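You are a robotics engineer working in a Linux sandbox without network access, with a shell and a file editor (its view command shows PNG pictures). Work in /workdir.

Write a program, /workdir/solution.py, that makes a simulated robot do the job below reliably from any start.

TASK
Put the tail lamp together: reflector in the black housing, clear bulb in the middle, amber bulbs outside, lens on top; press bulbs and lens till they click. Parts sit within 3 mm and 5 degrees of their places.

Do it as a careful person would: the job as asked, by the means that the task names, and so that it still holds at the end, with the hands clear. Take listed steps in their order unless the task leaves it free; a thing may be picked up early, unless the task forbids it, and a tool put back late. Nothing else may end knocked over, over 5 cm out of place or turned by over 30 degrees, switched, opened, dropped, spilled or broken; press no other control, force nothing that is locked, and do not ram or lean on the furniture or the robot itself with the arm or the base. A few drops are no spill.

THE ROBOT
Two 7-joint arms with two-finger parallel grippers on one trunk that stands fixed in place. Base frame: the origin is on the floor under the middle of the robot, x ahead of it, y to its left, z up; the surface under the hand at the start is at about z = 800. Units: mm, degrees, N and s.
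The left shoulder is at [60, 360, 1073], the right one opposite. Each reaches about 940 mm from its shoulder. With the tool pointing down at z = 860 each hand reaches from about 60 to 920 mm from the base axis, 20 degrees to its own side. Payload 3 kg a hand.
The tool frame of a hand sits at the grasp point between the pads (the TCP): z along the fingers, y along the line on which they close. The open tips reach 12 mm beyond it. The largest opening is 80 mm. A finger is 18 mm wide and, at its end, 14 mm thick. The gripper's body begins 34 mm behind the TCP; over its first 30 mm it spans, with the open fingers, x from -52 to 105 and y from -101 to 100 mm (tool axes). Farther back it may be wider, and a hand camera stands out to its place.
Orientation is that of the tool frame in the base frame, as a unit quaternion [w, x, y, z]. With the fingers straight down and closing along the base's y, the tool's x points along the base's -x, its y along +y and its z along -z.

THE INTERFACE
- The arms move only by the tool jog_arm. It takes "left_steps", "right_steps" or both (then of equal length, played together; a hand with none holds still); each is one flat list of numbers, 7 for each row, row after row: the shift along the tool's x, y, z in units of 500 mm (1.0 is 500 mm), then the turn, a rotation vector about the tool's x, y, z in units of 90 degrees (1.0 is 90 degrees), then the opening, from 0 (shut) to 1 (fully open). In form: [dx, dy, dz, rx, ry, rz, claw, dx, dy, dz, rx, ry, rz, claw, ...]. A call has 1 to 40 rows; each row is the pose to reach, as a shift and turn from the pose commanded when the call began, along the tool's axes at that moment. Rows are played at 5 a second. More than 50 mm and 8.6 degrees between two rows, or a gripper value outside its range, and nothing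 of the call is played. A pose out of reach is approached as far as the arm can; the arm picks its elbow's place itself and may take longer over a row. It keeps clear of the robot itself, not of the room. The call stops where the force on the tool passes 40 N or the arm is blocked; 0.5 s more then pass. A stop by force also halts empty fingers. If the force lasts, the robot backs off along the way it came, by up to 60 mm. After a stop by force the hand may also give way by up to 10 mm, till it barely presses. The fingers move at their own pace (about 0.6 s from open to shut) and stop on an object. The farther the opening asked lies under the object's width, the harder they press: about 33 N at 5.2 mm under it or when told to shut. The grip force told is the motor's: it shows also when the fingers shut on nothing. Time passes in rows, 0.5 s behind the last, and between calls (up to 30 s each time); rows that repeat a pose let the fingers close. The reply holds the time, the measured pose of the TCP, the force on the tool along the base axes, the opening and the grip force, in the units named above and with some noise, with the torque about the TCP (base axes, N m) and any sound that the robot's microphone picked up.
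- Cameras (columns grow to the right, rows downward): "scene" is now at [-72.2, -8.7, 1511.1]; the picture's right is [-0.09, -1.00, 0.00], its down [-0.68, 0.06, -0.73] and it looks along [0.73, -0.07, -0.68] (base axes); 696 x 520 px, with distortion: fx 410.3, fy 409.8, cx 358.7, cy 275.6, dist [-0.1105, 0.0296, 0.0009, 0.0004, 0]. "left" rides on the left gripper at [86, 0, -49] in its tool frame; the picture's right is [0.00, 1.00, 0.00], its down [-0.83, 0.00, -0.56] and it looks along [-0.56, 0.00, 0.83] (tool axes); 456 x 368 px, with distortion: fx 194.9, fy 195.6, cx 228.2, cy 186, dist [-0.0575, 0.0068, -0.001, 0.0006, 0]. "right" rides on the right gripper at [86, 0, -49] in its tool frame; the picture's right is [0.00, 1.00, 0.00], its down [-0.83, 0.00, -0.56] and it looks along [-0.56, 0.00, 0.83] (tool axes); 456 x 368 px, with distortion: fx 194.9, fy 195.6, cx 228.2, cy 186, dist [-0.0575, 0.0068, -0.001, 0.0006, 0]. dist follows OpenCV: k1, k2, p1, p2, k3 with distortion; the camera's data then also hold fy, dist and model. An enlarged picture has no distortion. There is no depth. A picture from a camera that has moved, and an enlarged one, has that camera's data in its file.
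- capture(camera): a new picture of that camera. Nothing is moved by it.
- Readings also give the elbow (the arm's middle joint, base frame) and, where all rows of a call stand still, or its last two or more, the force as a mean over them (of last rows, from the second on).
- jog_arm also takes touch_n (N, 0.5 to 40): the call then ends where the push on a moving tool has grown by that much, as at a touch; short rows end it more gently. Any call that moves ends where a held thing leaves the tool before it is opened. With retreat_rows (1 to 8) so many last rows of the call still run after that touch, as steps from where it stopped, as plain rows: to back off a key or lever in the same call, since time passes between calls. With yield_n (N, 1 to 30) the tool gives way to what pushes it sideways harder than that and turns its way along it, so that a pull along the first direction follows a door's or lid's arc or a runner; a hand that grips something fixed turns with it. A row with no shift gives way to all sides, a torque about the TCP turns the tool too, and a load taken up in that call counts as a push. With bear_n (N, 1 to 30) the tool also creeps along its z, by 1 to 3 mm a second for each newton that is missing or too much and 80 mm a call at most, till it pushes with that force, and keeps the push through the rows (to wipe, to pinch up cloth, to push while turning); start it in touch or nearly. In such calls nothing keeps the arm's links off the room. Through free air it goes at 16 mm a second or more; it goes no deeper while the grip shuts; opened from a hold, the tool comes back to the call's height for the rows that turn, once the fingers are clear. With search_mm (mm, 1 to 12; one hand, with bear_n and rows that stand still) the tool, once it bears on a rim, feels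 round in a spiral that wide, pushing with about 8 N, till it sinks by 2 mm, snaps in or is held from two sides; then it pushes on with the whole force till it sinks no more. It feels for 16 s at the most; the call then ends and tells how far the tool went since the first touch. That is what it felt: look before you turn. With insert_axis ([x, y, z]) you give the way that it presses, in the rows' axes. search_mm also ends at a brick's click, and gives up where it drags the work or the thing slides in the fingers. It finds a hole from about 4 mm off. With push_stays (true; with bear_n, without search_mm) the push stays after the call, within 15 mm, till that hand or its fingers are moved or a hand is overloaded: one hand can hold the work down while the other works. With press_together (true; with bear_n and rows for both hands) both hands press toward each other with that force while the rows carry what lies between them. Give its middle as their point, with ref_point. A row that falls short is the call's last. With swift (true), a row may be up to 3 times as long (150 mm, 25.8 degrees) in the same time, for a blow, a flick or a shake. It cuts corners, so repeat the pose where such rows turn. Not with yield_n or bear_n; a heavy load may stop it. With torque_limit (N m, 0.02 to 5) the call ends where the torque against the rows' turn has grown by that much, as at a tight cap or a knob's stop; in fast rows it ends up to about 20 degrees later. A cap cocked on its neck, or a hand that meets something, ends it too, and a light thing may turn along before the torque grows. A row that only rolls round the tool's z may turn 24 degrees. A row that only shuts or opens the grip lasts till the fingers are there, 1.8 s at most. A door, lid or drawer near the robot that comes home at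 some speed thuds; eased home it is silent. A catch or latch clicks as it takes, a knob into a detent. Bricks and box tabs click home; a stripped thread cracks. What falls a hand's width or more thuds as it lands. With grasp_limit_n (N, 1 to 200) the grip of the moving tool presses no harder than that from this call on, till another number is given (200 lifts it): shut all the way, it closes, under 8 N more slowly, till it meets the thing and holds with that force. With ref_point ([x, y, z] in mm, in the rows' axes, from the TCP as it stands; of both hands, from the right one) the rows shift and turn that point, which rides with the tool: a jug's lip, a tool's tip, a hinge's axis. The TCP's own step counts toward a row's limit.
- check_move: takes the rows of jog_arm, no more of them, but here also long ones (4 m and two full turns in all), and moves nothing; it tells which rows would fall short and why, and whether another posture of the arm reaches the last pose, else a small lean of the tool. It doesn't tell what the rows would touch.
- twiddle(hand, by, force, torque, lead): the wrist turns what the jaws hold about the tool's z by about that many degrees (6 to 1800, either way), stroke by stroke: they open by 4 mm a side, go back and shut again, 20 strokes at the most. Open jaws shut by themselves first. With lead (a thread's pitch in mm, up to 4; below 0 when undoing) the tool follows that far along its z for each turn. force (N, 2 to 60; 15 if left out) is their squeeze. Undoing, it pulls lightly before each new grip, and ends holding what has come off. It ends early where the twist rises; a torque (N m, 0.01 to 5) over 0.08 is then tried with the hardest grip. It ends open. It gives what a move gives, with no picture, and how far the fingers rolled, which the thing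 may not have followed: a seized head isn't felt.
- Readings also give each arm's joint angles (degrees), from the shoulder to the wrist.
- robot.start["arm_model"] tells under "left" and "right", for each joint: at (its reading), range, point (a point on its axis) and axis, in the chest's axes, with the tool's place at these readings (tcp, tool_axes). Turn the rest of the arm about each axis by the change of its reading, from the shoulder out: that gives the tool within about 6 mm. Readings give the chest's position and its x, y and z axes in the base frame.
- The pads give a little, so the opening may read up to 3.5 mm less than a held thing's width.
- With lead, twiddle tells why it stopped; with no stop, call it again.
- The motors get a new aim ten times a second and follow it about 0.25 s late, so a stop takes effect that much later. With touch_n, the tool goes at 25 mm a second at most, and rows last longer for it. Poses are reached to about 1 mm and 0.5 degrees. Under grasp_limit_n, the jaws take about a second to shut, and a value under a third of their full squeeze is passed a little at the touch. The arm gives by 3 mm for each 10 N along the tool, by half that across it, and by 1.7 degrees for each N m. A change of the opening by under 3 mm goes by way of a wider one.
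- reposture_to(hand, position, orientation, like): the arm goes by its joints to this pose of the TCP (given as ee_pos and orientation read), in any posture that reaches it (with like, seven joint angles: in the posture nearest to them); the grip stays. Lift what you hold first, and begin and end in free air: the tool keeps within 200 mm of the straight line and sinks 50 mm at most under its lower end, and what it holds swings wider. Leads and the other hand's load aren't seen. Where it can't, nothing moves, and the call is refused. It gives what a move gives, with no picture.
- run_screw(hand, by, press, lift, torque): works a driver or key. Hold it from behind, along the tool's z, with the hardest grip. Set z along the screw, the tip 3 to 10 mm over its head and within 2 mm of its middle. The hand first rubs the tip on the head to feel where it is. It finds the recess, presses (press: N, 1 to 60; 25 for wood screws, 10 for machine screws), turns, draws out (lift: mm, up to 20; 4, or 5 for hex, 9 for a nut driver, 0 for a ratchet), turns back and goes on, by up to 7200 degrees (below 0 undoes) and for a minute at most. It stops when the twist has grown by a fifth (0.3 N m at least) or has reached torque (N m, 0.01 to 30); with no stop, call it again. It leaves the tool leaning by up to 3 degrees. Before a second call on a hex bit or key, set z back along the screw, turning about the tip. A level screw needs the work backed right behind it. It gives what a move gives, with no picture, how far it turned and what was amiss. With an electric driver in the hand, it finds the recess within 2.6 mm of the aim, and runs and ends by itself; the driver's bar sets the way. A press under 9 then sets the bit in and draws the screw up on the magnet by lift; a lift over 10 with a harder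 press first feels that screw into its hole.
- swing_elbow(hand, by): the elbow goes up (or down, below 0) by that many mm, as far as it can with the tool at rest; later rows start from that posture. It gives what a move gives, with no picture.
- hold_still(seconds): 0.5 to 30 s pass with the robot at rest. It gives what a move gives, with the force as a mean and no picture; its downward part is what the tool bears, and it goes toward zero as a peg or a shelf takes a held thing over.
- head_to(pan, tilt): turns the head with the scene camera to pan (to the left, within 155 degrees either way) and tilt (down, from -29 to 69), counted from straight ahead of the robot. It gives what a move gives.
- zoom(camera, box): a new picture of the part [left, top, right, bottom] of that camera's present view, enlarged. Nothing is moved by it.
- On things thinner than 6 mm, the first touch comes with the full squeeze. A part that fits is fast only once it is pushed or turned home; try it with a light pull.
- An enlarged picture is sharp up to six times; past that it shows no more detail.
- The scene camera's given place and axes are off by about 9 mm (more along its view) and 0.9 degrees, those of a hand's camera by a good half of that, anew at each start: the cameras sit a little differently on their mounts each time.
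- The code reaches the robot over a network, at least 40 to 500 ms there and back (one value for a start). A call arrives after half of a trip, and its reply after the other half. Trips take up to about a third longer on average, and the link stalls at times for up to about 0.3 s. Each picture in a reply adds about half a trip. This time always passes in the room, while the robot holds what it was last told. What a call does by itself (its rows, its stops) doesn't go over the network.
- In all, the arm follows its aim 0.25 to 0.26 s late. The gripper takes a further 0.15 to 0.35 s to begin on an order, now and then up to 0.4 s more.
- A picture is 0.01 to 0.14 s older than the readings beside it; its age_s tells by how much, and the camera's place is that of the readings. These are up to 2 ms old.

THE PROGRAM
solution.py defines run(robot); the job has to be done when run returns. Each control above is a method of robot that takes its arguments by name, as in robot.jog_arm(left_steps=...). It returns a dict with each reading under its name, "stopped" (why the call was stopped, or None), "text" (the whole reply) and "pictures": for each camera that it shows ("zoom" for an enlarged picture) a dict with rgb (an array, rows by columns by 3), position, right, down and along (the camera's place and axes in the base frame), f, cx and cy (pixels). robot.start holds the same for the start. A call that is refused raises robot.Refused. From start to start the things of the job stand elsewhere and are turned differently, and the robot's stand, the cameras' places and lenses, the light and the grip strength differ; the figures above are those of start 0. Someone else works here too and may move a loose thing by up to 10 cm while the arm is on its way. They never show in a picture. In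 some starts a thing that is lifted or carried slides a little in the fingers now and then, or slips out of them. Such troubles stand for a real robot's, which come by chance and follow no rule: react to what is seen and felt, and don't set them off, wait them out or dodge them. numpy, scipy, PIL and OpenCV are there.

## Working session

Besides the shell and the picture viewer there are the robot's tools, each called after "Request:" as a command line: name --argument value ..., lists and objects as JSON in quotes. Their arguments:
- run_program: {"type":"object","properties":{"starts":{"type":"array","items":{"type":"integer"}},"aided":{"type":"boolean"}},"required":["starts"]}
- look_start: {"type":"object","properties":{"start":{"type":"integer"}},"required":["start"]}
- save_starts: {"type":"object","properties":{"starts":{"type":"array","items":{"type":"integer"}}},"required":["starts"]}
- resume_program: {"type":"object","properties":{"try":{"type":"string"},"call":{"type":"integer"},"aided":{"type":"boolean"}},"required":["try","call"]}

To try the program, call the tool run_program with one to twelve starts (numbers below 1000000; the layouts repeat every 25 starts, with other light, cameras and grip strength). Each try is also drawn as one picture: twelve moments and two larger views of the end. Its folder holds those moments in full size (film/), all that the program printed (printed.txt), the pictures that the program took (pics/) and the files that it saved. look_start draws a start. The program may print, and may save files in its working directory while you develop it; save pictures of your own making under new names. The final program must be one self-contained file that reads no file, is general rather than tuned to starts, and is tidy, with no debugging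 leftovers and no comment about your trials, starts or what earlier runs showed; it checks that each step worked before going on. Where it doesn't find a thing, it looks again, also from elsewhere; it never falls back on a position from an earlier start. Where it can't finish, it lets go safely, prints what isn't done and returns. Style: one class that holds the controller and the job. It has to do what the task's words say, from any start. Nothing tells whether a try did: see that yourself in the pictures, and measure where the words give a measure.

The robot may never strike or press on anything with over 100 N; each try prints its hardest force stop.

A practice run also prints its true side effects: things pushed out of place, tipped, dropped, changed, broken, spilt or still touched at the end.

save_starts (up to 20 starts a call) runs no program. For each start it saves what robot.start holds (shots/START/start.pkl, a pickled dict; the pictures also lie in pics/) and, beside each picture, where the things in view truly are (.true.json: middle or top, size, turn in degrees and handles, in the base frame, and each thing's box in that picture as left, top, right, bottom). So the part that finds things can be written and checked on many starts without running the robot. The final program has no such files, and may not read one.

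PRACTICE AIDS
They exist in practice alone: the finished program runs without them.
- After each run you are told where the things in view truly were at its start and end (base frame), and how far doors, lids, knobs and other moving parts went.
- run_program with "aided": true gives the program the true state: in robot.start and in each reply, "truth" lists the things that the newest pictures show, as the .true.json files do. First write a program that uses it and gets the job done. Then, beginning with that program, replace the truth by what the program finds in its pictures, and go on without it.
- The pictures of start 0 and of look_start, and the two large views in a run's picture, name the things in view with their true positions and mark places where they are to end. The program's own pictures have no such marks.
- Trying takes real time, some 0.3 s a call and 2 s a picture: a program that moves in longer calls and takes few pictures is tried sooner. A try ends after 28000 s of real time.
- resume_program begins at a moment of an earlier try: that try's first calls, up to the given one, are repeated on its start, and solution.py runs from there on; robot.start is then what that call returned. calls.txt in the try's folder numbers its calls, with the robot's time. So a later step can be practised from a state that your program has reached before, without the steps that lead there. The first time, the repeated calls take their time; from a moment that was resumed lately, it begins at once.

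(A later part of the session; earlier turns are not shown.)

```bash
cd /workdir && ls && ls src runs | head -100 && wc -l src/*.py
```

```text
__pycache__
base.py
build.sh
cal.py
ds.py
gold.pkl
gold.py
gold2.pkl
goldz.pkl
mont.py
mounts.pkl
objview.py
off.py
pics
reach.py
retry.py
runs
shots
solution.py
src
start0
sum.py
t1.py
t10.py
t11.py
t12.py
t2.py
t20.py
t21.py
t22.py
t23.py
t3.py
t4.py
t5.py
t6.py
t7.py
t8.py
t9.py
views.py
vt.py
runs:
002_start1
004_start0
005_start0
006_start0
007_start0
008_start0
009_start0
010_start0
011_start0
012_start0
013_start9
014_start100
014_start101
014_start102
014_start103
014_start104
014_start105
014_start106
014_start107
014_start108
014_start110
014_start111
014_start112
015_start0
016_start0
016_start102
016_start105
016_start108
017_start0
017_start102
017_start103
017_start108
018_start201
018_start204
018_start206
018_start207
018_start209
018_start210
018_start211
018_start212
018_start213
018_start214
018_start215
018_start216
019_start207
019_start212
019_start213
019_start214
020_start205
020_start212
020_start217
020_start218
020_start219
020_start220
020_start221
020_start222
020_start223
020_start224
021_start218
021_start224
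022_start218
022_start222
022_start223
022_start224
023_start218
023_start221
023_start222
024_start212
024_start218
024_start223
024_start224
025_start217
025_start222
025_start223
026_start214
026_start218
026_start221
026_start222
027_start21
028_start21
029_start230
029_start231
029_start232
029_start233
029_start234
029_start235
030_start300
030_start303
030_start308
030_start311
030_start314
030_start317
030_start319
030_start321
030_start323
030_start324
031_start240
031_start241
031_start242
   280 src/aided.py
    74 src/dev.py
    29 src/exp1.py
    18 src/exp10.py
    21 src/exp11.py
    44 src/exp2.py
    39 src/exp3.py
     9 src/exp4.py
    16 src/exp5.py
    19 src/exp6.py
    30 src/exp7.py
    31 src/exp8.py
    27 src/exp9.py
  1005 src/lamp.py
   795 src/lamp_v1.py
   826 src/lamp_v2.py
   825 src/lamp_v3.py
   825 src/lamp_v4.py
   174 src/vision.py
  5087 total
```

```bash
cd /workdir && sed -n 1,420p src/lamp.py
```

```text
"""Puts the tail lamp together: reflector, three bulbs and lens go into the black housing.

Parts are found by matching outlines of their edges to the pictures. A part's pose is (p, R): the
middle of its foot, and its axes with x along its length and z up. A hand's stance is the array
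(x, y, z, yaw, pitch, roll) of its TCP. Units are mm, degrees and N.
"""
import itertools

import cv2
import numpy as np
from scipy.optimize import least_squares
from scipy.spatial.transform import Rotation

HANDS = ("left", "right")
SIDE = {"left": 1, "right": -1}
UP = np.array([0.0, 0.0, 1.0])
TABLE = 800.0
REACH = 698.0      # longest usable stretch between shoulder and wrist
CARRY = 64.0       # height of a carried part's foot above the table
CLEAR = 900.0      # height at which the empty hand passes over everything
FLOOR = 8.0        # height of the housing's floor, on which the reflector sits

# width: between the jaws; grip: their force; hold: height of the TCP over the foot; tall: the part's height.
# Heights of the foot: rest, where it is picked; entry, as it meets the lamp; guided, down to which
# the hand takes it; seat, in the finished lamp.
BULB = dict(width=20, grip=15, hold=35, tall=41, rest=10, entry=17, guided=12.3, seat=8)
PARTS = {
    "reflector": dict(width=49, grip=20, hold=24, tall=26, rest=0, entry=24, guided=13.5, seat=FLOOR),
    "lens": dict(width=58, grip=20, hold=21, tall=31, rest=0, entry=34, guided=24, seat=24),
    "clear": BULB,
    "amber": BULB,
}
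BULBS = ("clear", "amber")
GLASS = 24.0       # height of the middle of a bulb's glass over its foot
RIM = 34.0         # height of the reflector's rim in the housing
SUPPORTS = (0, 10, 18, 31)     # heights of the table, the groove in the bulb block, the block and the lens
# Tilt, and height of the glass's middle, in which a fallen bulb may come to rest.
POSTURES = ((0, 24), (0, 34), (0, 55), (40, 33), (90, 10), (90, 27), (90, 41))
SURE = dict(housing=0.45, reflector=0.42, lens=0.28, clear=0.47, amber=0.2, slot=0.35, through_lens=0.17,
            seated_bulb=0.35, standing_bulb=0.45, fallen_bulb=0.55)
# Turn, pitch, distance and side step of the looks that calibrate a hand's camera.
LOOKS = ((10, 5, 280, 0), (10, 5, 220, 90), (10, 5, 220, -90), (120, -20, 170, 0), (120, -20, 280, 130),
         (120, -20, 280, -130), (185, -30, 280, 0), (185, -30, 170, 0))
NUDGES = ((0, 0), (0, 0), (0, 1), (0, -1), (1, 0), (-1, 0), (1, 1), (-1, -1), (1, -1), (-1, 1))

# How the inside of an edge differs from its outside, as weights on log(red, green, blue).
BRIGHT = np.array([1.0, 1.0, 1.0]) / 3
GREY = np.array([-1.0, 0.0, 1.0])
RED = np.array([0.6, -0.6, 0.0])
TINT = dict(clear=GREY + BRIGHT, amber=np.array([1.5, -1.1, 0.35]))


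def spin(degrees):
    return Rotation.from_euler("z", degrees, degrees=True).as_matrix()


def heading(R):
    return np.degrees(np.arctan2(-R[0, 1], R[1, 1]))


def wrap(angle, period=180):
    return (angle + period / 2) % period - period / 2


def unit(v):
    return v / np.linalg.norm(v)


def apart(a, b):
    return np.linalg.norm(a[:2] - b[:2])


def circle(count):
    angles = np.arange(count) * 2 * np.pi / count
    return np.c_[np.cos(angles), np.sin(angles), np.zeros(count)]


def tool_axes(yaw, pitch, roll=0):
    """Fingers down, turned by yaw; a positive pitch leans them away from the camera's side."""
    return Rotation.from_euler("yxz", [180 - pitch, roll, yaw], degrees=True).as_matrix()


def stance(p, R, near):
    """The stance of a tool at p with axes R; its yaw is the turn nearest to `near`."""
    lean, roll, yaw = Rotation.from_matrix(R).as_euler("yxz", degrees=True)
    return np.r_[p, near + wrap(yaw - near, 360), wrap(180 - lean, 360), roll]


def offset_by(start, way):
    return start + np.r_[way, 0, 0, 0]


class TailLampJob:
    def __init__(self, robot):
        self.robot = robot
        self.now = robot.start
        self.sounds = []
        self.aim = {}
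        self.claw = {}
        self.shoulder = {}
        self.camera = {}
        for hand in HANDS:
            self.aim[hand] = stance(*self.pose(hand), 0)
            self.claw[hand] = min(1.0, self.now[hand + "_opening"] / 80)
            self.shoulder[hand] = np.add(self.now["chest position"], self.now["arm_model"][hand]["point"][0])
            p, R = self.pose(hand)
            view = self.as_view(self.now["pictures"][hand], np.zeros(6))
            self.camera[hand] = dict(view, eye=R.T @ (view["eye"] - p), axes=R.T @ view["axes"])
        self.mount = {}
        self.table = dict(left=TABLE, right=TABLE, scene=TABLE)
        self.skew = np.zeros(3)
        self.shapes = self.make_shapes()
        self.hand = "right"
        self.pan = None
        self.held = None
        self.snags = []
        self.known = {}
        self.origin = {}
        self.rest = {kind: part["rest"] for kind, part in PARTS.items()}
        self.fitted = []

    # ---- Moving

    def pose(self, hand):
        w, x, y, z = self.now[hand + "_orientation"]
        return np.array(self.now[hand + "_ee_pos"], float), Rotation.from_quat([x, y, z, w]).as_matrix()

    def jog(self, rows, **options):
        self.now = self.robot.jog_arm(**{self.hand + "_steps": [float(v) for row in rows for v in row]}, **options)
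        self.sounds += [sound for sound in ("pop", "snap") if sound in str(self.now.get("heard"))]
        return not self.now["stopped"] and not any("out of reach" in key for key in self.now)

    def move(self, path, step=40.0, **options):
        """Takes the working hand to a stance, or through several; tells whether it got there."""
        hand = self.hand
        path = np.vstack([self.aim[hand], path])
        ways = np.diff(path, axis=0)
        lengths = np.maximum(np.linalg.norm(ways[:, :3], axis=1) / step, np.linalg.norm(ways[:, 3:], axis=1) / min(7.5, 1.5 * step))
        marks = np.r_[0, np.cumsum(lengths)]
        count = max(1, int(np.ceil(marks[-1])))
        stances = np.column_stack([np.interp(np.arange(1, count + 1) * marks[-1] / count, marks, column) for column in path.T])
        for leg in np.array_split(stances, (count + 21) // 22):
            start = self.aim[hand]
            back = tool_axes(*start[3:]).T
            rows = [[*(back @ (q - start)[:3] / 500), *(Rotation.from_matrix(back @ tool_axes(*q[3:])).as_rotvec(degrees=True) / 90),
                     self.claw[hand]] for q in leg]
            if not self.jog(rows + rows[-1:], **options):
                self.aim[hand] = stance(*self.pose(hand), (start[3] + leg[-1, 3]) / 2)
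                return False
            self.aim[hand] = leg[-1]
        return True

    def lift(self, height, **options):
        return self.move(offset_by(self.aim[self.hand], height * UP), **options)

    def settle(self, goal, **options):
        """Moves, then works off the error that the play in the joints leaves."""
        for _ in range(5):
            if not self.move(goal, **options):
                return False
            error = stance(*self.pose(self.hand), goal[3]) - goal
            if np.linalg.norm(error[:2]) < 0.45 and abs(error[2]) < 0.8 and abs(error[3]) < 0.3:
                break
            self.aim[self.hand] = goal + 0.6 * error
        return True

    def jaws(self, width, **options):
        self.claw[self.hand] = min(1.0, width / 80)
        self.jog([[0] * 6 + [self.claw[self.hand]]], **options)

    def rise(self, height=CLEAR):
        below = height - self.aim[self.hand][2]
        return below < 3 or self.lift(below, step=15)

    def travel(self, goal, step=40.0):
        """Goes to a stance in free air, drawing the arm in wherever it would be overstretched."""
        if not self.rise(min(CLEAR, goal[2])):
            return False
        path = np.linspace(self.aim[self.hand], goal, 25)[1:]
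        for q in path:
            inward = unit((self.shoulder[self.hand] - q[:3]) * [1, 1, 0])
            while self.stretch(self.hand, q[:3], *q[3:]) > REACH + 4:
                q[:3] += 2 * inward
        arrived = self.move(path, step)
        self.aim[self.hand] = stance(*self.pose(self.hand), self.aim[self.hand][3])
        return arrived

    def park(self):
        self.rise(CLEAR + 30)
        self.travel(np.array([380, 400 * SIDE[self.hand], 1090, 0, 0, 0]))

    def use(self, hand):
        if hand != self.hand:
            self.park()
            self.hand = hand
        if hand not in self.mount:
            self.calibrate()

    def bearing(self, hand, p):
        way = p - self.shoulder[hand]
        return np.degrees(np.arctan2(way[1], way[0]))

    def stretch(self, hand, p, *angles):
        """Distance that the upper arm and forearm must span for this stance."""
        along = tool_axes(*angles)[:, 2]
        span = self.shoulder[hand] - (p - 207 * along)
        return np.hypot(np.linalg.norm(np.cross(span, along)) - 88, span @ along)

    # ---- Outlines of the parts

    @staticmethod
    def edges(points, normals, colour, breadth):
        """Rows of point, outward normal, colour step and the widest gap at which the step shows."""
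        rows = np.empty((len(points), 10))
        rows[:, :3], rows[:, 3:6], rows[:, 6:9], rows[:, 9] = points, normals, colour, breadth
        return rows

    def line(self, a, b, normal, colour, breadth, count):
        return self.edges(np.linspace(a, b, count), normal, colour, breadth)

    def make_shapes(self):
        line = self.line

        def frame(x, hx, hy, z, colour, breadth, corner, counts):
            lx, ly = hx - corner, hy - corner
            return np.vstack(
                [line((x - lx, s * hy, z), (x + lx, s * hy, z), (0, s, 0), colour, breadth, counts[0]) for s in (1, -1)]
                + [line((x + s * hx, -ly, z), (x + s * hx, ly, z), (s, 0, 0), colour, breadth, counts[1]) for s in (1, -1)])

        def wire(a, b, across, colour, count):
            across = np.array(across)
            return np.vstack([line(a + s * across, b + s * across, s * unit(across), colour, 1, count) for s in (1, -1)])

        def stem(wedge, filament):
            return np.vstack([frame(0, 8.05, 2.5, 9.1, wedge, 1, 0.8, (10, 3)),
                              wire((-3.5, 0, 25.8), (3.5, 0, 25.8), (0, 0.5, 0), filament, 6)]
                             + [wire((s * 3.27, 0, 13.1), (s * 3.9, 0, 23.8), (0.35, 0, 0), filament, 5) for s in (1, -1)])

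        cells = (-50, 0, 50)
        pale = GREY + 0.5 * BRIGHT
        arc = np.linspace(0, np.pi / 2, 10)
        profile = np.r_[np.c_[10 * np.sin(arc), 14.6 - 7.2 * np.cos(arc)], np.c_[10 * np.sin(arc), 32.5 + 8.6 * np.cos(arc)]]
        return dict(
            housing=np.vstack([frame(0, 80, 29.1, 23.7, GREY - 0.3 * BRIGHT, 9, 7, (14, 6)),
                               frame(0, 75.8, 24.9, 23.7, -BRIGHT, 2.5, 4, (14, 6))]
                              + [self.edges(12.15 * circle(16) + (x, 0, 17.1), circle(16), BRIGHT, 9) for x in cells]
                              + [frame(x, 8, 2.55, 17.1, -BRIGHT, 2.5, 1.5, (4, 2)) for x in cells]),
            slot=frame(0, 8, 2.55, 17.1, -BRIGHT, 2.5, 1.2, (8, 4)),
            reflector=np.vstack([frame(0, 75.55, 24.55, 26, GREY + 0.3 * BRIGHT, 9, 4, (20, 10))]
                                + [frame(x, 23.2, 22.35, 26, -BRIGHT, 2.5, 6, (5, 6)) for x in cells]),
            lens=np.vstack([frame(0, 27.4, 28.4, 31, RED, 9, 3, (10, 14))]
                           + [line((s * 32, t * 28.9, 31), (s * 72, t * 28.9, 31), (0, t, 0), pale, 9, 7)
                              for s in (1, -1) for t in (1, -1)]
                           + [line((s * 79.8, -21, 31), (s * 79.8, 21, 31), (s, 0, 0), pale, 9, 7) for s in (1, -1)]),
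            clear=stem(GREY + 2 * BRIGHT, -2 * BRIGHT),
            amber=stem((-4, 2, 0), (-3, 0, 0)),
            glass=np.vstack([radius * circle(48) + z * UP for radius, z in profile]))

    def contour(self, kind, eye, count):
        """The edge that a bulb's glass shows from `eye`."""
        glass = self.shapes["glass"]
        sight = unit(25 * UP - eye)
        across = unit(np.cross(sight, [0.6, 0.8, 0.01]))
        normals = circle(count)[:, :2] @ [across, np.cross(sight, across)]
        rays = (glass - eye) / ((glass - eye) @ sight)[:, None]
        return self.edges(glass[np.argmax(rays @ normals.T, 0)], normals, TINT[kind], 9)

    def fallen_outline(self, kind, eye):
        """The edges of a bulb seen from any side, with the middle of its glass as their origin."""
        sight = unit(-eye)
        across = unit(np.cross(sight, UP) + 1e-6)
        up = np.cross(across, sight)
        glass = self.contour(kind, eye + GLASS * UP, 24)
        rows = [self.line(10 * side + 16 * UP, 10 * side + 31 * UP, side, TINT[kind], 9, 5) for side in (across, -across)]
        if abs(sight[2]) < 0.8:
            width, depth = abs(np.array([across, up])) @ [8, 2.5, 0]
            end = -0.8 * depth * up
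            rows += [self.line(width * side + UP, width * side + 5 * UP, side, TINT["clear"], 9, 4) for side in (across, -across)]
            rows += [self.line(end - 0.6 * width * across, end + 0.6 * width * across, -up, TINT["clear"], 9, 6)]
            if kind == "clear":
                glass = glass[glass[:, 3:6] @ up > -0.8]
        rows = np.vstack([glass] + rows)
        rows[:, 2] -= GLASS
        return rows

    def outline(self, kind, eye):
        """The edges of a part that show from `eye`, all in the part's own axes."""
        if kind.startswith("fallen "):
            return self.fallen_outline(kind.split()[1], eye)
        rows = self.shapes[kind]
        if kind == "lens":
            rows = rows.copy()
            wall_shows = ((eye - rows[:, :3]) * rows[:, 3:6]).sum(1) > 0
            on_wall = (rows[:, 3] == 0) | (abs(rows[:, 0]) > 70)
            rows[wall_shows & on_wall, 2] = 0
        elif kind in BULBS:
            rows = np.vstack([rows, self.contour(kind, eye, 40)])
        return rows

    # ---- Pictures and matching

    @staticmethod
    def as_view(picture, mount):
        """A picture with its camera's place corrected by `mount` (shift and turn in camera axes)."""
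        axes = Rotation.from_matrix(np.column_stack([picture["right"], picture["down"], picture["along"]])).as_matrix()
        return dict(rgb=picture["rgb"], f=picture["f"], centre=np.array([picture["cx"], picture["cy"]]), logs={},
                    eye=picture["position"] + axes @ mount[:3], picture=picture,
                    axes=axes @ Rotation.from_rotvec(mount[3:], degrees=True).as_matrix())

    @staticmethod
    def project(view, points):
        q = (points - view["eye"]) @ view["axes"]
        return view["f"] * q[..., :2] / np.maximum(q[..., 2:], 1) + view["centre"]

    @staticmethod
    def log_colours(view, blur):
        if blur not in view["logs"]:
            view["logs"][blur] = np.log(cv2.GaussianBlur(view["rgb"].astype(np.float32), (0, 0), blur) + 15)
        return view["logs"][blur]

    def picture(self, point, radius, camera=None):
        """An enlarged picture of the surroundings of a point, by default from the working hand."""
        camera = camera or self.hand
        whole = self.camera[camera]
        if camera in HANDS:
            p, R = self.pose(camera)
            whole = dict(whole, eye=p + R @ whole["eye"], axes=R @ whole["axes"])
        size = np.array(whole["rgb"].shape[1::-1])
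        depth = max(20, (point - whole["eye"]) @ whole["axes"][:, 2])
        half = size * np.clip(whole["f"] * radius / depth / size[1], 0.1, 0.5)
        middle = np.clip(self.project(whole, point), half, size - half)
        reply = self.robot.zoom(camera=camera, box=[int(v) for v in np.r_[middle - half, middle + half]])
        return dict(self.as_view(reply["pictures"]["zoom"], self.mount.get(camera, np.zeros(6))), camera=camera)

    def agreement(self, view, kind, p, R, shifts, gap):
        """For each shift of the pose: how well the colours step across the edges, from -1 to 1."""
        pixel = np.linalg.norm(view["eye"] - p) / view["f"]
        gap = max(gap, 0.8 * pixel)
        rows = self.outline(kind, (view["eye"] - p) @ R)
        rows = rows[rows[:, 9] >= min(gap, rows[:, 9].max())]
        colours = self.log_colours(view, round(max(0.6, 0.5 * gap / pixel) * 3) / 3)
        moved = (shifts @ view["axes"]).astype(np.float32)[:, None]
        sides = []
        for offset in (-gap, gap):
            points = (rows[:, :3] + offset * rows[:, 3:6]) @ R.T + p
            q = ((points - view["eye"]) @ view["axes"]).astype(np.float32) + moved
            pixels = q[..., :2] * (np.float32(view["f"]) / np.maximum(q[..., 2:], 1)) + view["centre"].astype(np.float32)
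            sides.append(cv2.remap(colours, pixels, None, cv2.INTER_LINEAR, borderValue=(np.nan,) * 3))
        step = np.nan_to_num(np.einsum("nmc,mc->nm", sides[0] - sides[1], rows[:, 6:9].astype(np.float32)))
        return (step / (abs(step) + 0.15)).mean(1)

    def match(self, view, kind, p, R, reach, turn=(0, 0, 0), gap=2.0, tries=1, axes=np.eye(3), lift=UP, also=()):
        """The best poses within `reach` along and `turn` about the axes, as (score, p, R), best first.

        A grid of mesh `gap` gives the seeds, which then climb. The third shift runs along `lift`.
        Further views of the same thing may be given in `also`.
        """
        limits = np.r_[reach, turn].astype(float)
        scale = np.r_[1.0, 1, 1, (7, 7, 7) if kind.endswith(BULBS) else (2, 1, 1)]
        finest = 1.2 if kind.startswith("fallen") else 0.4
        slide = np.column_stack([axes[:, 0], axes[:, 1], lift])

        def place(x):
            return p + slide @ x[:3], axes @ Rotation.from_euler("xyz", x[3:], degrees=True).as_matrix() @ axes.T @ R

        def rate(ticks, mesh):
            shifts, turns = np.array(list(itertools.product(*ticks[:3]))), np.array(list(itertools.product(*ticks[3:])))
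            middle = shifts.mean(0)
            table = np.mean([[self.agreement(v, kind, *place(np.r_[middle, t]), (shifts - middle) @ slide.T, mesh) for t in turns]
                             for v in (view, *also)], 0)
            return np.c_[shifts, turns[table.argmax(0)]], table.max(0)

        seeds, rough = rate([np.linspace(-l, l, 2 * int(np.ceil(l / s / gap)) + 1) for l, s in zip(limits, scale)], gap)
        found = []
        for _ in range(tries):
            x, step = seeds[rough.argmax()], 0.6 * gap
            rough[np.linalg.norm(seeds[:, :3] - x[:3], axis=1) < 15] = -1
            for _ in range(40):
                ticks = [np.clip(c + step * s * np.array([0, -1, 1]), -l, l) if l else [0] for c, s, l in zip(x, scale, limits)]
                near, scores = rate(ticks, np.clip(2 * step, finest, gap))
                if np.allclose(x, near[scores.argmax()]):
                    step /= 2
                x = near[scores.argmax()]
                if step < 0.15 * finest:
                    break
            found.append((float(scores.max()), *place(x)))
        return sorted(found, key=lambda f: -f[0])

    def amber_spots(self, view, height):
        """Middles of the amber patches of about a bulb's size, taken to lie at this height."""
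        r, g, b = np.moveaxis(self.log_colours(view, 0.7), -1, 0)
        mask = (r - g > 0.35) & (g - b > 0.4) & (r - b > 1.15)
        _, _, boxes, middles = cv2.connectedComponentsWithStats(mask.astype(np.uint8))
        spots = []
        for box, middle in zip(boxes[1:], middles[1:]):
            ray = view["axes"] @ np.r_[(middle - view["centre"]) / view["f"], 1]
            depth = (height - view["eye"][2]) / ray[2]
            if depth > 0 and 130 < box[4] * (depth / view["f"]) ** 2 < 1500:
                spots.append(view["eye"] + depth * ray)
        return spots

    # ---- Finding things

    def model(self, thing):
        """The outline that stands for a thing, and the height of its foot."""
        if thing != "lamp":
            return thing, self.rest[thing]
        return ("reflector", FLOOR) if self.fitted else ("housing", 0)

    def socket(self, offset):
        p, R = self.known["lamp"]
        return np.r_[(p + offset * R[:, 0])[:2], self.table[self.hand]], R

    def in_lamp(self, p, margin):
        return any(apart(p, top) < margin for top in self.fitted_tops())

    def over_lamp(self, p):
        middle, R = self.socket(0)
        return bool(np.all(abs((p - middle) @ R)[:2] < (78, 27)))
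```

```bash
cd /workdir && sed -n 420,730p src/lamp.py
```

```text
    def find_bulbs(self, view, kind, p, R, reach):
        """Upright bulbs of a kind that are not yet in the lamp, the likeliest first."""
        if kind == "amber":
            spots = [spot - 25 * UP for spot in self.amber_spots(view, p[2] + 25) if apart(spot, p) < 1.4 * reach + 5]
            found = [self.match(view, kind, spot, R, (8, 8, 0), gap=1)[0] for spot in spots]
        else:
            found = self.match(view, kind, p, R, (reach, reach, 0), gap=3, tries=1 + reach // 15) + [(0, p, R)]
        found = [self.match(view, kind, q, R, (2, 2, 0), (0, 0, 90), gap=0.8)[0] for _, q, _ in found]
        found = [f for f in found if f[0] > SURE[kind] and not self.in_lamp(f[1], 20)]
        return sorted(found, key=lambda f: apart(f[1], p) if kind == "amber" else -f[0])

    def find_boxes(self, view, kind, p, R, reach):
        """Poses of the housing, the reflector or the lens, the likeliest first."""
        found = self.match(view, kind, p, R, (reach, reach, 0), (0, 0, 90), gap=6 if reach > 150 else 4.5, tries=5)
        if view["camera"] in self.mount:
            found += self.match(view, kind, p, R, (6, 6, 0), (0, 0, 4))
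        else:
            # A camera that is not calibrated misjudges distances, and with them sizes.
            eye = view["eye"]
            depth = max(24, 0.06 * np.linalg.norm(eye - p))
            found = [self.match(view, kind, q, Q, (12, 12, depth), (0, 0, 3), gap=3, lift=unit(eye - q))[0] for _, q, Q in found]
            found = [(score, eye + (q - eye) * (p - eye)[2] / (q - eye)[2], Q) for score, q, Q in found]
        found = [f for f in found if f[0] > SURE[kind] * (0.65 if np.linalg.norm(f[1] - p) < 3 else 1)]
        return sorted(found, key=lambda f: -f[0])

    def recognise(self, view, thing, p, R, reach):
        """The pose of a thing within `reach` of p, or None."""
        kind, rest = self.model(thing)
        find = self.find_bulbs if kind in BULBS else self.find_boxes
        found = find(view, kind, np.r_[p[:2], self.table[view["camera"]] + rest], spin(heading(R)), reach)
        if not found:
            return None
        _, q, Q = found[0]
        return q, Q if Q[:, 0] @ R[:, 0] > 0 else Q @ spin(180)

    def measure(self, thing, reach=65, radius=115):
        """Looks for a thing about its last known place from where the hand is, and notes its pose."""
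        p, R = self.known[thing]
        seen = self.recognise(self.picture(p + 20 * UP, radius), thing, p, R, reach)
        if seen:
            self.known[thing] = seen
        return seen is not None

    def in_place(self, thing):
        """Whether a thing is seen where it was last found."""
        p, R = self.known[thing]
        seen = self.recognise(self.picture(p + 20 * UP, 115), thing, p, R, 10)
        return seen is not None and apart(seen[0], p) < 3

    def bulb_in_row(self, view, kind):
        """From afar: the amber bulb farthest to the right, or the clear one in line with the amber ones."""
        spots = [p - 23 * UP for p in self.amber_spots(view, TABLE + 33)]
        spots = sorted((p for p in spots if 400 < p[0] < 1000 and not self.in_lamp(p + self.skew, 30)), key=lambda p: p[1])
        row = self.known.get("amber", (None, spin(90)))[1]
        if len(spots) > 1:
            row = spin(np.degrees(np.arctan2(*(spots[1] - spots[0])[1::-1])))
        if not spots or kind == "amber":
            return (spots[0], row) if spots else None
        middle = np.mean(spots[:2], 0)
        score, p, _ = self.match(self.picture(middle, 130, view["camera"]), kind, middle, row, (110, 6, 0), gap=3, tries=4, axes=row)[0]
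        return (p, row) if score > 0.4 else None

    def survey(self, thing):
        """Looks over the table with the head's camera, from several directions if need be."""
        for pan, centre in ((-6, (680, -60)), (14, (680, 220)), (-26, (640, -360))):
            if pan != self.pan:
                self.pan, self.now = pan, self.robot.head_to(pan=pan, tilt=42)
                self.camera["scene"] = self.as_view(self.robot.capture(camera="scene")["pictures"]["scene"], np.zeros(6))
            view = self.picture(np.r_[centre, TABLE], 290, "scene")
            if thing in BULBS:
                seen = self.bulb_in_row(view, thing)
            else:
                seen = self.recognise(view, thing, np.r_[centre, TABLE], self.known.get(thing, (None, spin(90)))[1], 330)
            if seen:
                self.known[thing] = (seen[0] + self.skew, seen[1])
                return True
        return False

    def look_from(self, point, turn, pitch, distance, aside=0):
        """Aims the hand's camera at a point, or beside it; with no turn, it looks away from the shoulder."""
        yaw = self.bearing(self.hand, point) - SIDE[self.hand] * turn
        camera = self.camera[self.hand]
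        p = point - tool_axes(yaw, pitch) @ (camera["eye"] + camera["axes"] @ [aside, 0, distance])
        self.travel(np.r_[p[:2], max(p[2], CLEAR), yaw, pitch, 0])

    def search(self, thing):
        """Finds a thing anew: from above its last place, with the head, then by sweeping the table."""
        if thing in self.known and self.hand in self.mount:
            turn = SIDE[self.hand] * (self.bearing(self.hand, self.known[thing][0]) - self.aim[self.hand][3])
            for turn in (np.clip(turn, 0, 180), 120):
                self.look_from(self.known[thing][0], turn, -turn / 6, 260)
                if self.measure(thing, 135, 170):
                    return
        if self.aim[self.hand][0] > 400:
            self.park()
        if self.survey(thing):
            return
        for y, x in itertools.product((-80, 120, -280), (600, 780)):
            spot = np.array([x, y, TABLE])
            self.look_from(spot, 150, -25, 280)
            seen = self.recognise(self.picture(spot, 170), thing, spot, spin(90), 135)
            if seen:
                self.known[thing] = seen
                return
        raise RuntimeError(f"the {thing} was not found")

    def calibrate(self):
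        """Finds how the hand's camera sits on its mount, and the table's height, from several looks at the lamp."""
        kind, rest = self.model("lamp")
        self.jaws(80)
        for _ in range(4):
            surveyed = self.known["lamp"][0]
            views = []
            for look in LOOKS:
                p, R = self.known["lamp"]
                self.look_from(p + 20 * UP, *look)
                view = self.picture(p + 20 * UP, 110 if views else 150)
                seen = self.recognise(view, "lamp", p, R, 30 if views else 120)
                if seen:
                    views = [v for v in views if apart(v[1], seen[0]) < 25] + [(view["picture"], *seen)]
                    self.known["lamp"] = seen
            x, misfit = self.solve_mount(kind, TABLE + rest, views) if len(views) >= len(LOOKS) - 1 else (None, np.inf)
            if misfit < 0.7:
                if not self.mount and apart(x[6:9], surveyed) < 75:
                    self.skew = (x[6:9] - surveyed) * [1, 1, 0]
                    self.known = {thing: (p + self.skew, R) for thing, (p, R) in self.known.items()}
                self.mount[self.hand], self.table[self.hand] = x[:6], x[8] - rest
                self.known["lamp"] = x[6:9], spin(x[9])
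                return
            if not views:
                self.search("lamp")
        raise RuntimeError(f"the {self.hand} hand's camera could not be calibrated")

    def solve_mount(self, kind, height, views):
        """The mount correction and lamp pose (x, y, z, yaw) on which all views agree, and their misfit in mm."""
        x = np.r_[np.zeros(6), np.mean([p for _, p, _ in views], 0), heading(views[0][2])]
        for first in (True, False, False):
            sightings = []
            for picture, p, R in views:
                view = self.as_view(picture, x[:6])
                if not first:
                    _, p, R = self.match(view, kind, x[6:9], spin(x[9]), (4, 4, 0), (0, 0, 1), gap=1.5)[0]
                _, p, R = self.match(view, kind, p, R, (3, 3, 24 if first else 3), (0, 0, 1), gap=1.5, lift=unit(view["eye"] - p))[0]
                points = self.shapes[kind][:, :3]
                R = spin(x[9] + wrap(heading(R) - x[9]))
                weight = np.linalg.norm(view["eye"] - p) / view["f"] / np.sqrt(len(points))
                sightings.append((picture, self.project(view, points @ R.T + p), weight))

            def errors(x):
                placed = points @ spin(x[9]).T + x[6:9]
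                seen = [(self.project(self.as_view(picture, x[:6]), placed) - pixels).ravel() * weight for picture, pixels, weight in sightings]
                return np.concatenate(seen + [0.15 * np.r_[x[:6], x[8] - height] / [4, 4, 8, 0.4, 0.4, 0.4, 1]])

            fit = least_squares(errors, x)
            x = fit.x
        return x, np.sqrt(2 * fit.cost / len(views))

    # ---- Picking

    @staticmethod
    def grasp_point(kind, p, R, yaw, pitch):
        """Where the TCP takes a part: so high that the fingertips stay above the lamp while it is guided in."""
        tips = p + (PARTS[kind]["hold"] - 12 + 9 * abs(np.sin(np.radians(pitch)))) * R[:, 2]
        return tips - 12 * tool_axes(yaw, pitch)[:, 2]

    def fitted_tops(self):
        return [self.socket(offset)[0] + 49 * UP for kind, offset in self.fitted if kind in BULBS]

    def strain(self, hand, p, angles, tops):
        """How far a pose lies beyond the arm's reach or the wrist's turn, or dips the gripper's body onto `tops`."""
        stretch = max(self.stretch(hand, p + z * UP, *angles) for z in (0, 50))
        turn = SIDE[hand] * (angles[0] - self.bearing(hand, p))
        q = (np.reshape(tops, (-1, 3)) - p) @ tool_axes(*angles)
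        under = (q[:, 0] > -60) & (q[:, 0] < 113) & (abs(q[:, 1]) < 108)
        dip = np.max(-30 - q[under, 2], initial=0)
        return max(0, stretch - 680) + 5 * max(0, stretch - REACH) + 5 * max(0, -195 - turn, turn - 105) + 3 * dip

    def plan(self, kind, offset):
        """Hand, yaw and pitch of the grip that suits both the part's place and its seat."""
        (source, S), (target, T) = self.known[kind], self.socket(offset)
        target = target + PARTS[kind]["guided"] * UP
        bulb, row = self.known["clear" if kind == "clear" else "amber"]
        tops = self.fitted_tops() + [bulb + 44 * n * row[:, 0] + 41 * UP for n in range(-2, 3)]
        options = []
        for hand in HANDS:
            if kind in BULBS:
                facing = wrap(heading(S) + 90) - 180 * SIDE[hand]
                grips = [(facing + off, pitch, 0.2 * abs(off) + abs(pitch + 24)) for off in range(-40, 41, 5) for pitch in range(-35, -10, 5)]
            else:
                grips = [(wrap(heading(S)) + half, pitch, abs(pitch)) for half in (-180, 0, 180) for pitch in (0, 10, -10, -20)]
            for yaw, pitch, cost in grips:
                cost += 8 * (hand != self.hand)
                cost += 15 * sum(np.exp(-(wrap(yaw - y, 360) / 20) ** 2 - ((pitch - t) / 6) ** 2) for y, t in self.snags)
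                cost += 2 * self.strain(hand, self.grasp_point(kind, source, S, yaw, pitch), (yaw, pitch), tops)
                for half in (0,) if kind in BULBS else (-180, 0, 180):
                    end = yaw + wrap(heading(T) - heading(S)) + half
                    strain = self.strain(hand, self.grasp_point(kind, target, T, end, pitch), (end, pitch), tops)
                    options.append((cost + 2 * strain + 0.05 * abs(end - yaw) + 0.03 * abs(end + 90 * SIDE[hand]), hand, yaw, pitch, end))
        return min(options)[1:]

    def approach(self, kind, yaw, pitch, along):
        """Lowers the open jaws round a part, looking on the way; False if it is not where it was."""
        for height, play in ((70, 12), (30, 3), (0, 3)):
            p, R = self.known[kind]
            goal = np.r_[self.grasp_point(kind, p + along * R[:, 0], R, yaw, pitch) + height * UP, yaw, pitch, 0]
            if height == 70:
                self.travel(np.r_[goal[:2], max(CLEAR, goal[2]), goal[3:]])
            elif not (self.move(goal, step=20) if height else self.settle(goal, step=10, touch_n=4)):
                self.snags.append((yaw, pitch))
                return False
            if not self.measure(kind, *((65, 115) if kind not in BULBS else (50, 75) if height else (10, 35))):
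                self.rise()
                self.search(kind)
                return False
            turned = wrap(heading(self.known[kind][1]) - heading(R))
            if apart(p, self.known[kind][0]) > play or abs(turned) > (30 if kind in BULBS else play):
                return False
            yaw += 0 if kind in BULBS else turned
        return True

    def pick(self, kind, offset):
        """Takes a part and notes how it sits in the hand."""
        part = PARTS[kind]
        self.snags = []
        for _ in range(12):
            hand, yaw, pitch, end = self.plan(kind, offset)
            self.use(hand)
            room, along = (10, 0) if kind in BULBS else ((16, 0), (7, 0), (7, 18), (7, -18))[len(self.snags) % 4]
            self.jaws(part["width"] + room)
            if self.approach(kind, yaw, pitch, along):
                self.jaws(0, grasp_limit_n=part["grip"])
                if abs(self.now[hand + "_opening"] - part["width"]) < 4 and self.measure(kind, 10, 35 if kind in BULBS else 115):
                    (p, R), (tcp, axes) = self.known[kind], self.pose(hand)
                    self.held = dict(kind=kind, p=axes.T @ (p - tcp), R=axes.T @ R, end=end, home=self.aim[hand])
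                    self.origin.setdefault(kind, (p, R))
                    return
                self.jaws(part["width"] + room)
            self.rise()
        raise RuntimeError(f"the {kind} part could not be picked")

    # ---- Recovering a part that has slipped

    def sight_bulb(self, kind, views, spot, reach):
        """Poses that a fallen bulb may have about a spot, the likeliest first; p is the middle of its glass."""
        view, *also = views
        shape, table = "fallen " + kind, self.table[self.hand]
        found = []
        for tilt, height in POSTURES:
            R = Rotation.from_euler("zy", [45, tilt], degrees=True).as_matrix()
            found += self.match(view, shape, np.r_[spot[:2], table + height], R, (reach, reach, 0), (0, 0, 180 if tilt else 0),
                                gap=3, tries=1 + reach // 50, also=also)
        if kind == "amber":
            spots = self.amber_spots(view, table + 28)
            home, row = self.origin[kind]
            found = [f for f in found if any(apart(f[1], spot) < 15 for spot in spots)
                     and all(apart(f[1], home + pitch * row[:, 0]) > 15 for pitch in (-44, 44))]
        found = sorted((f for f in found if not self.in_lamp(f[1], 15)), key=lambda f: -f[0])[:4]
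        found = [self.match(view, shape, p, R, (4, 4, 4), (24, 24, 90), gap=1.8, axes=R, lift=R[:, 2], also=also)[0] for _, p, R in found]
        return sorted((f for f in found if f[0] > SURE["fallen_bulb"] - reach / 2000), key=lambda f: -f[0])

    def sight_box(self, kind, views, spot, R):
        """The pose of the fallen reflector or lens about a spot, or None."""
        view, *also = views
        spot = np.r_[spot[:2], self.table[self.hand]]
        found = self.match(view, kind, spot, R, (120, 120, 0), (0, 0, 90), gap=4.5, tries=3, also=also)
        if found[0][0] < SURE[kind] + 0.13:
            askew = self.match(view, kind, spot + 24 * UP, R, (48, 48, 24), (36, 18, 30), gap=6, tries=4, axes=R, also=also)
            found += [(score - 0.04, q, Q) for score, q, Q in askew]
        score, q, Q = max(found, key=lambda f: f[0])
        return (q, Q) if score > 0.75 * SURE[kind] else None

    def look_twice(self, point, distance, radius):
        views = []
        for turn in (140, 50):
            self.look_from(point, turn, -turn / 6, distance)
            views.append(self.picture(point, radius))
        return views

    def find_fallen(self, kind, p):
        """The pose of a bulb that was last seen at p, however it lies, or None."""
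        p = np.r_[p[:2], TABLE + 20]
        for spot in (p, p, *(p + 150 * circle(4))):
            for _, q, _ in self.sight_bulb(kind, self.look_twice(spot, 260, 170), spot, 120):
                found = self.sight_bulb(kind, self.look_twice(q, 170, 55), q, 21)
                if found:
                    return found[0][1:]
        return None

    def transfer(self, kind, grip, goal, width):
        """Takes a part at one stance and sets it down softly at about another, or else back; tells where it was left."""
        def gripped():
            return -9 < self.now[self.hand + "_opening"] - width < 4

        self.jaws(width + 16)
        self.travel(offset_by(grip, max(50, CLEAR - grip[2]) * UP))
        if not (self.move(offset_by(grip, 15 * UP), step=10, touch_n=3) and self.settle(grip, step=3, touch_n=3)):
            self.lift(1)
        self.jaws(0, grasp_limit_n=PARTS[kind]["grip"])
        if gripped():
            self.lift(60, step=8)
        for place in (goal, grip):
            if (gripped() and self.travel(offset_by(place, max(70, CLEAR - place[2]) * UP), step=20)
                    and self.move(offset_by(place, 25 * UP), step=10, touch_n=3)):
                self.lift(-35, step=1, touch_n=1.5)
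                break
        left = self.pose(self.hand)[0]
        self.jaws(width + 5)
        self.jaws(width + 14)
        self.rise(CLEAR + 40)
        return left
```

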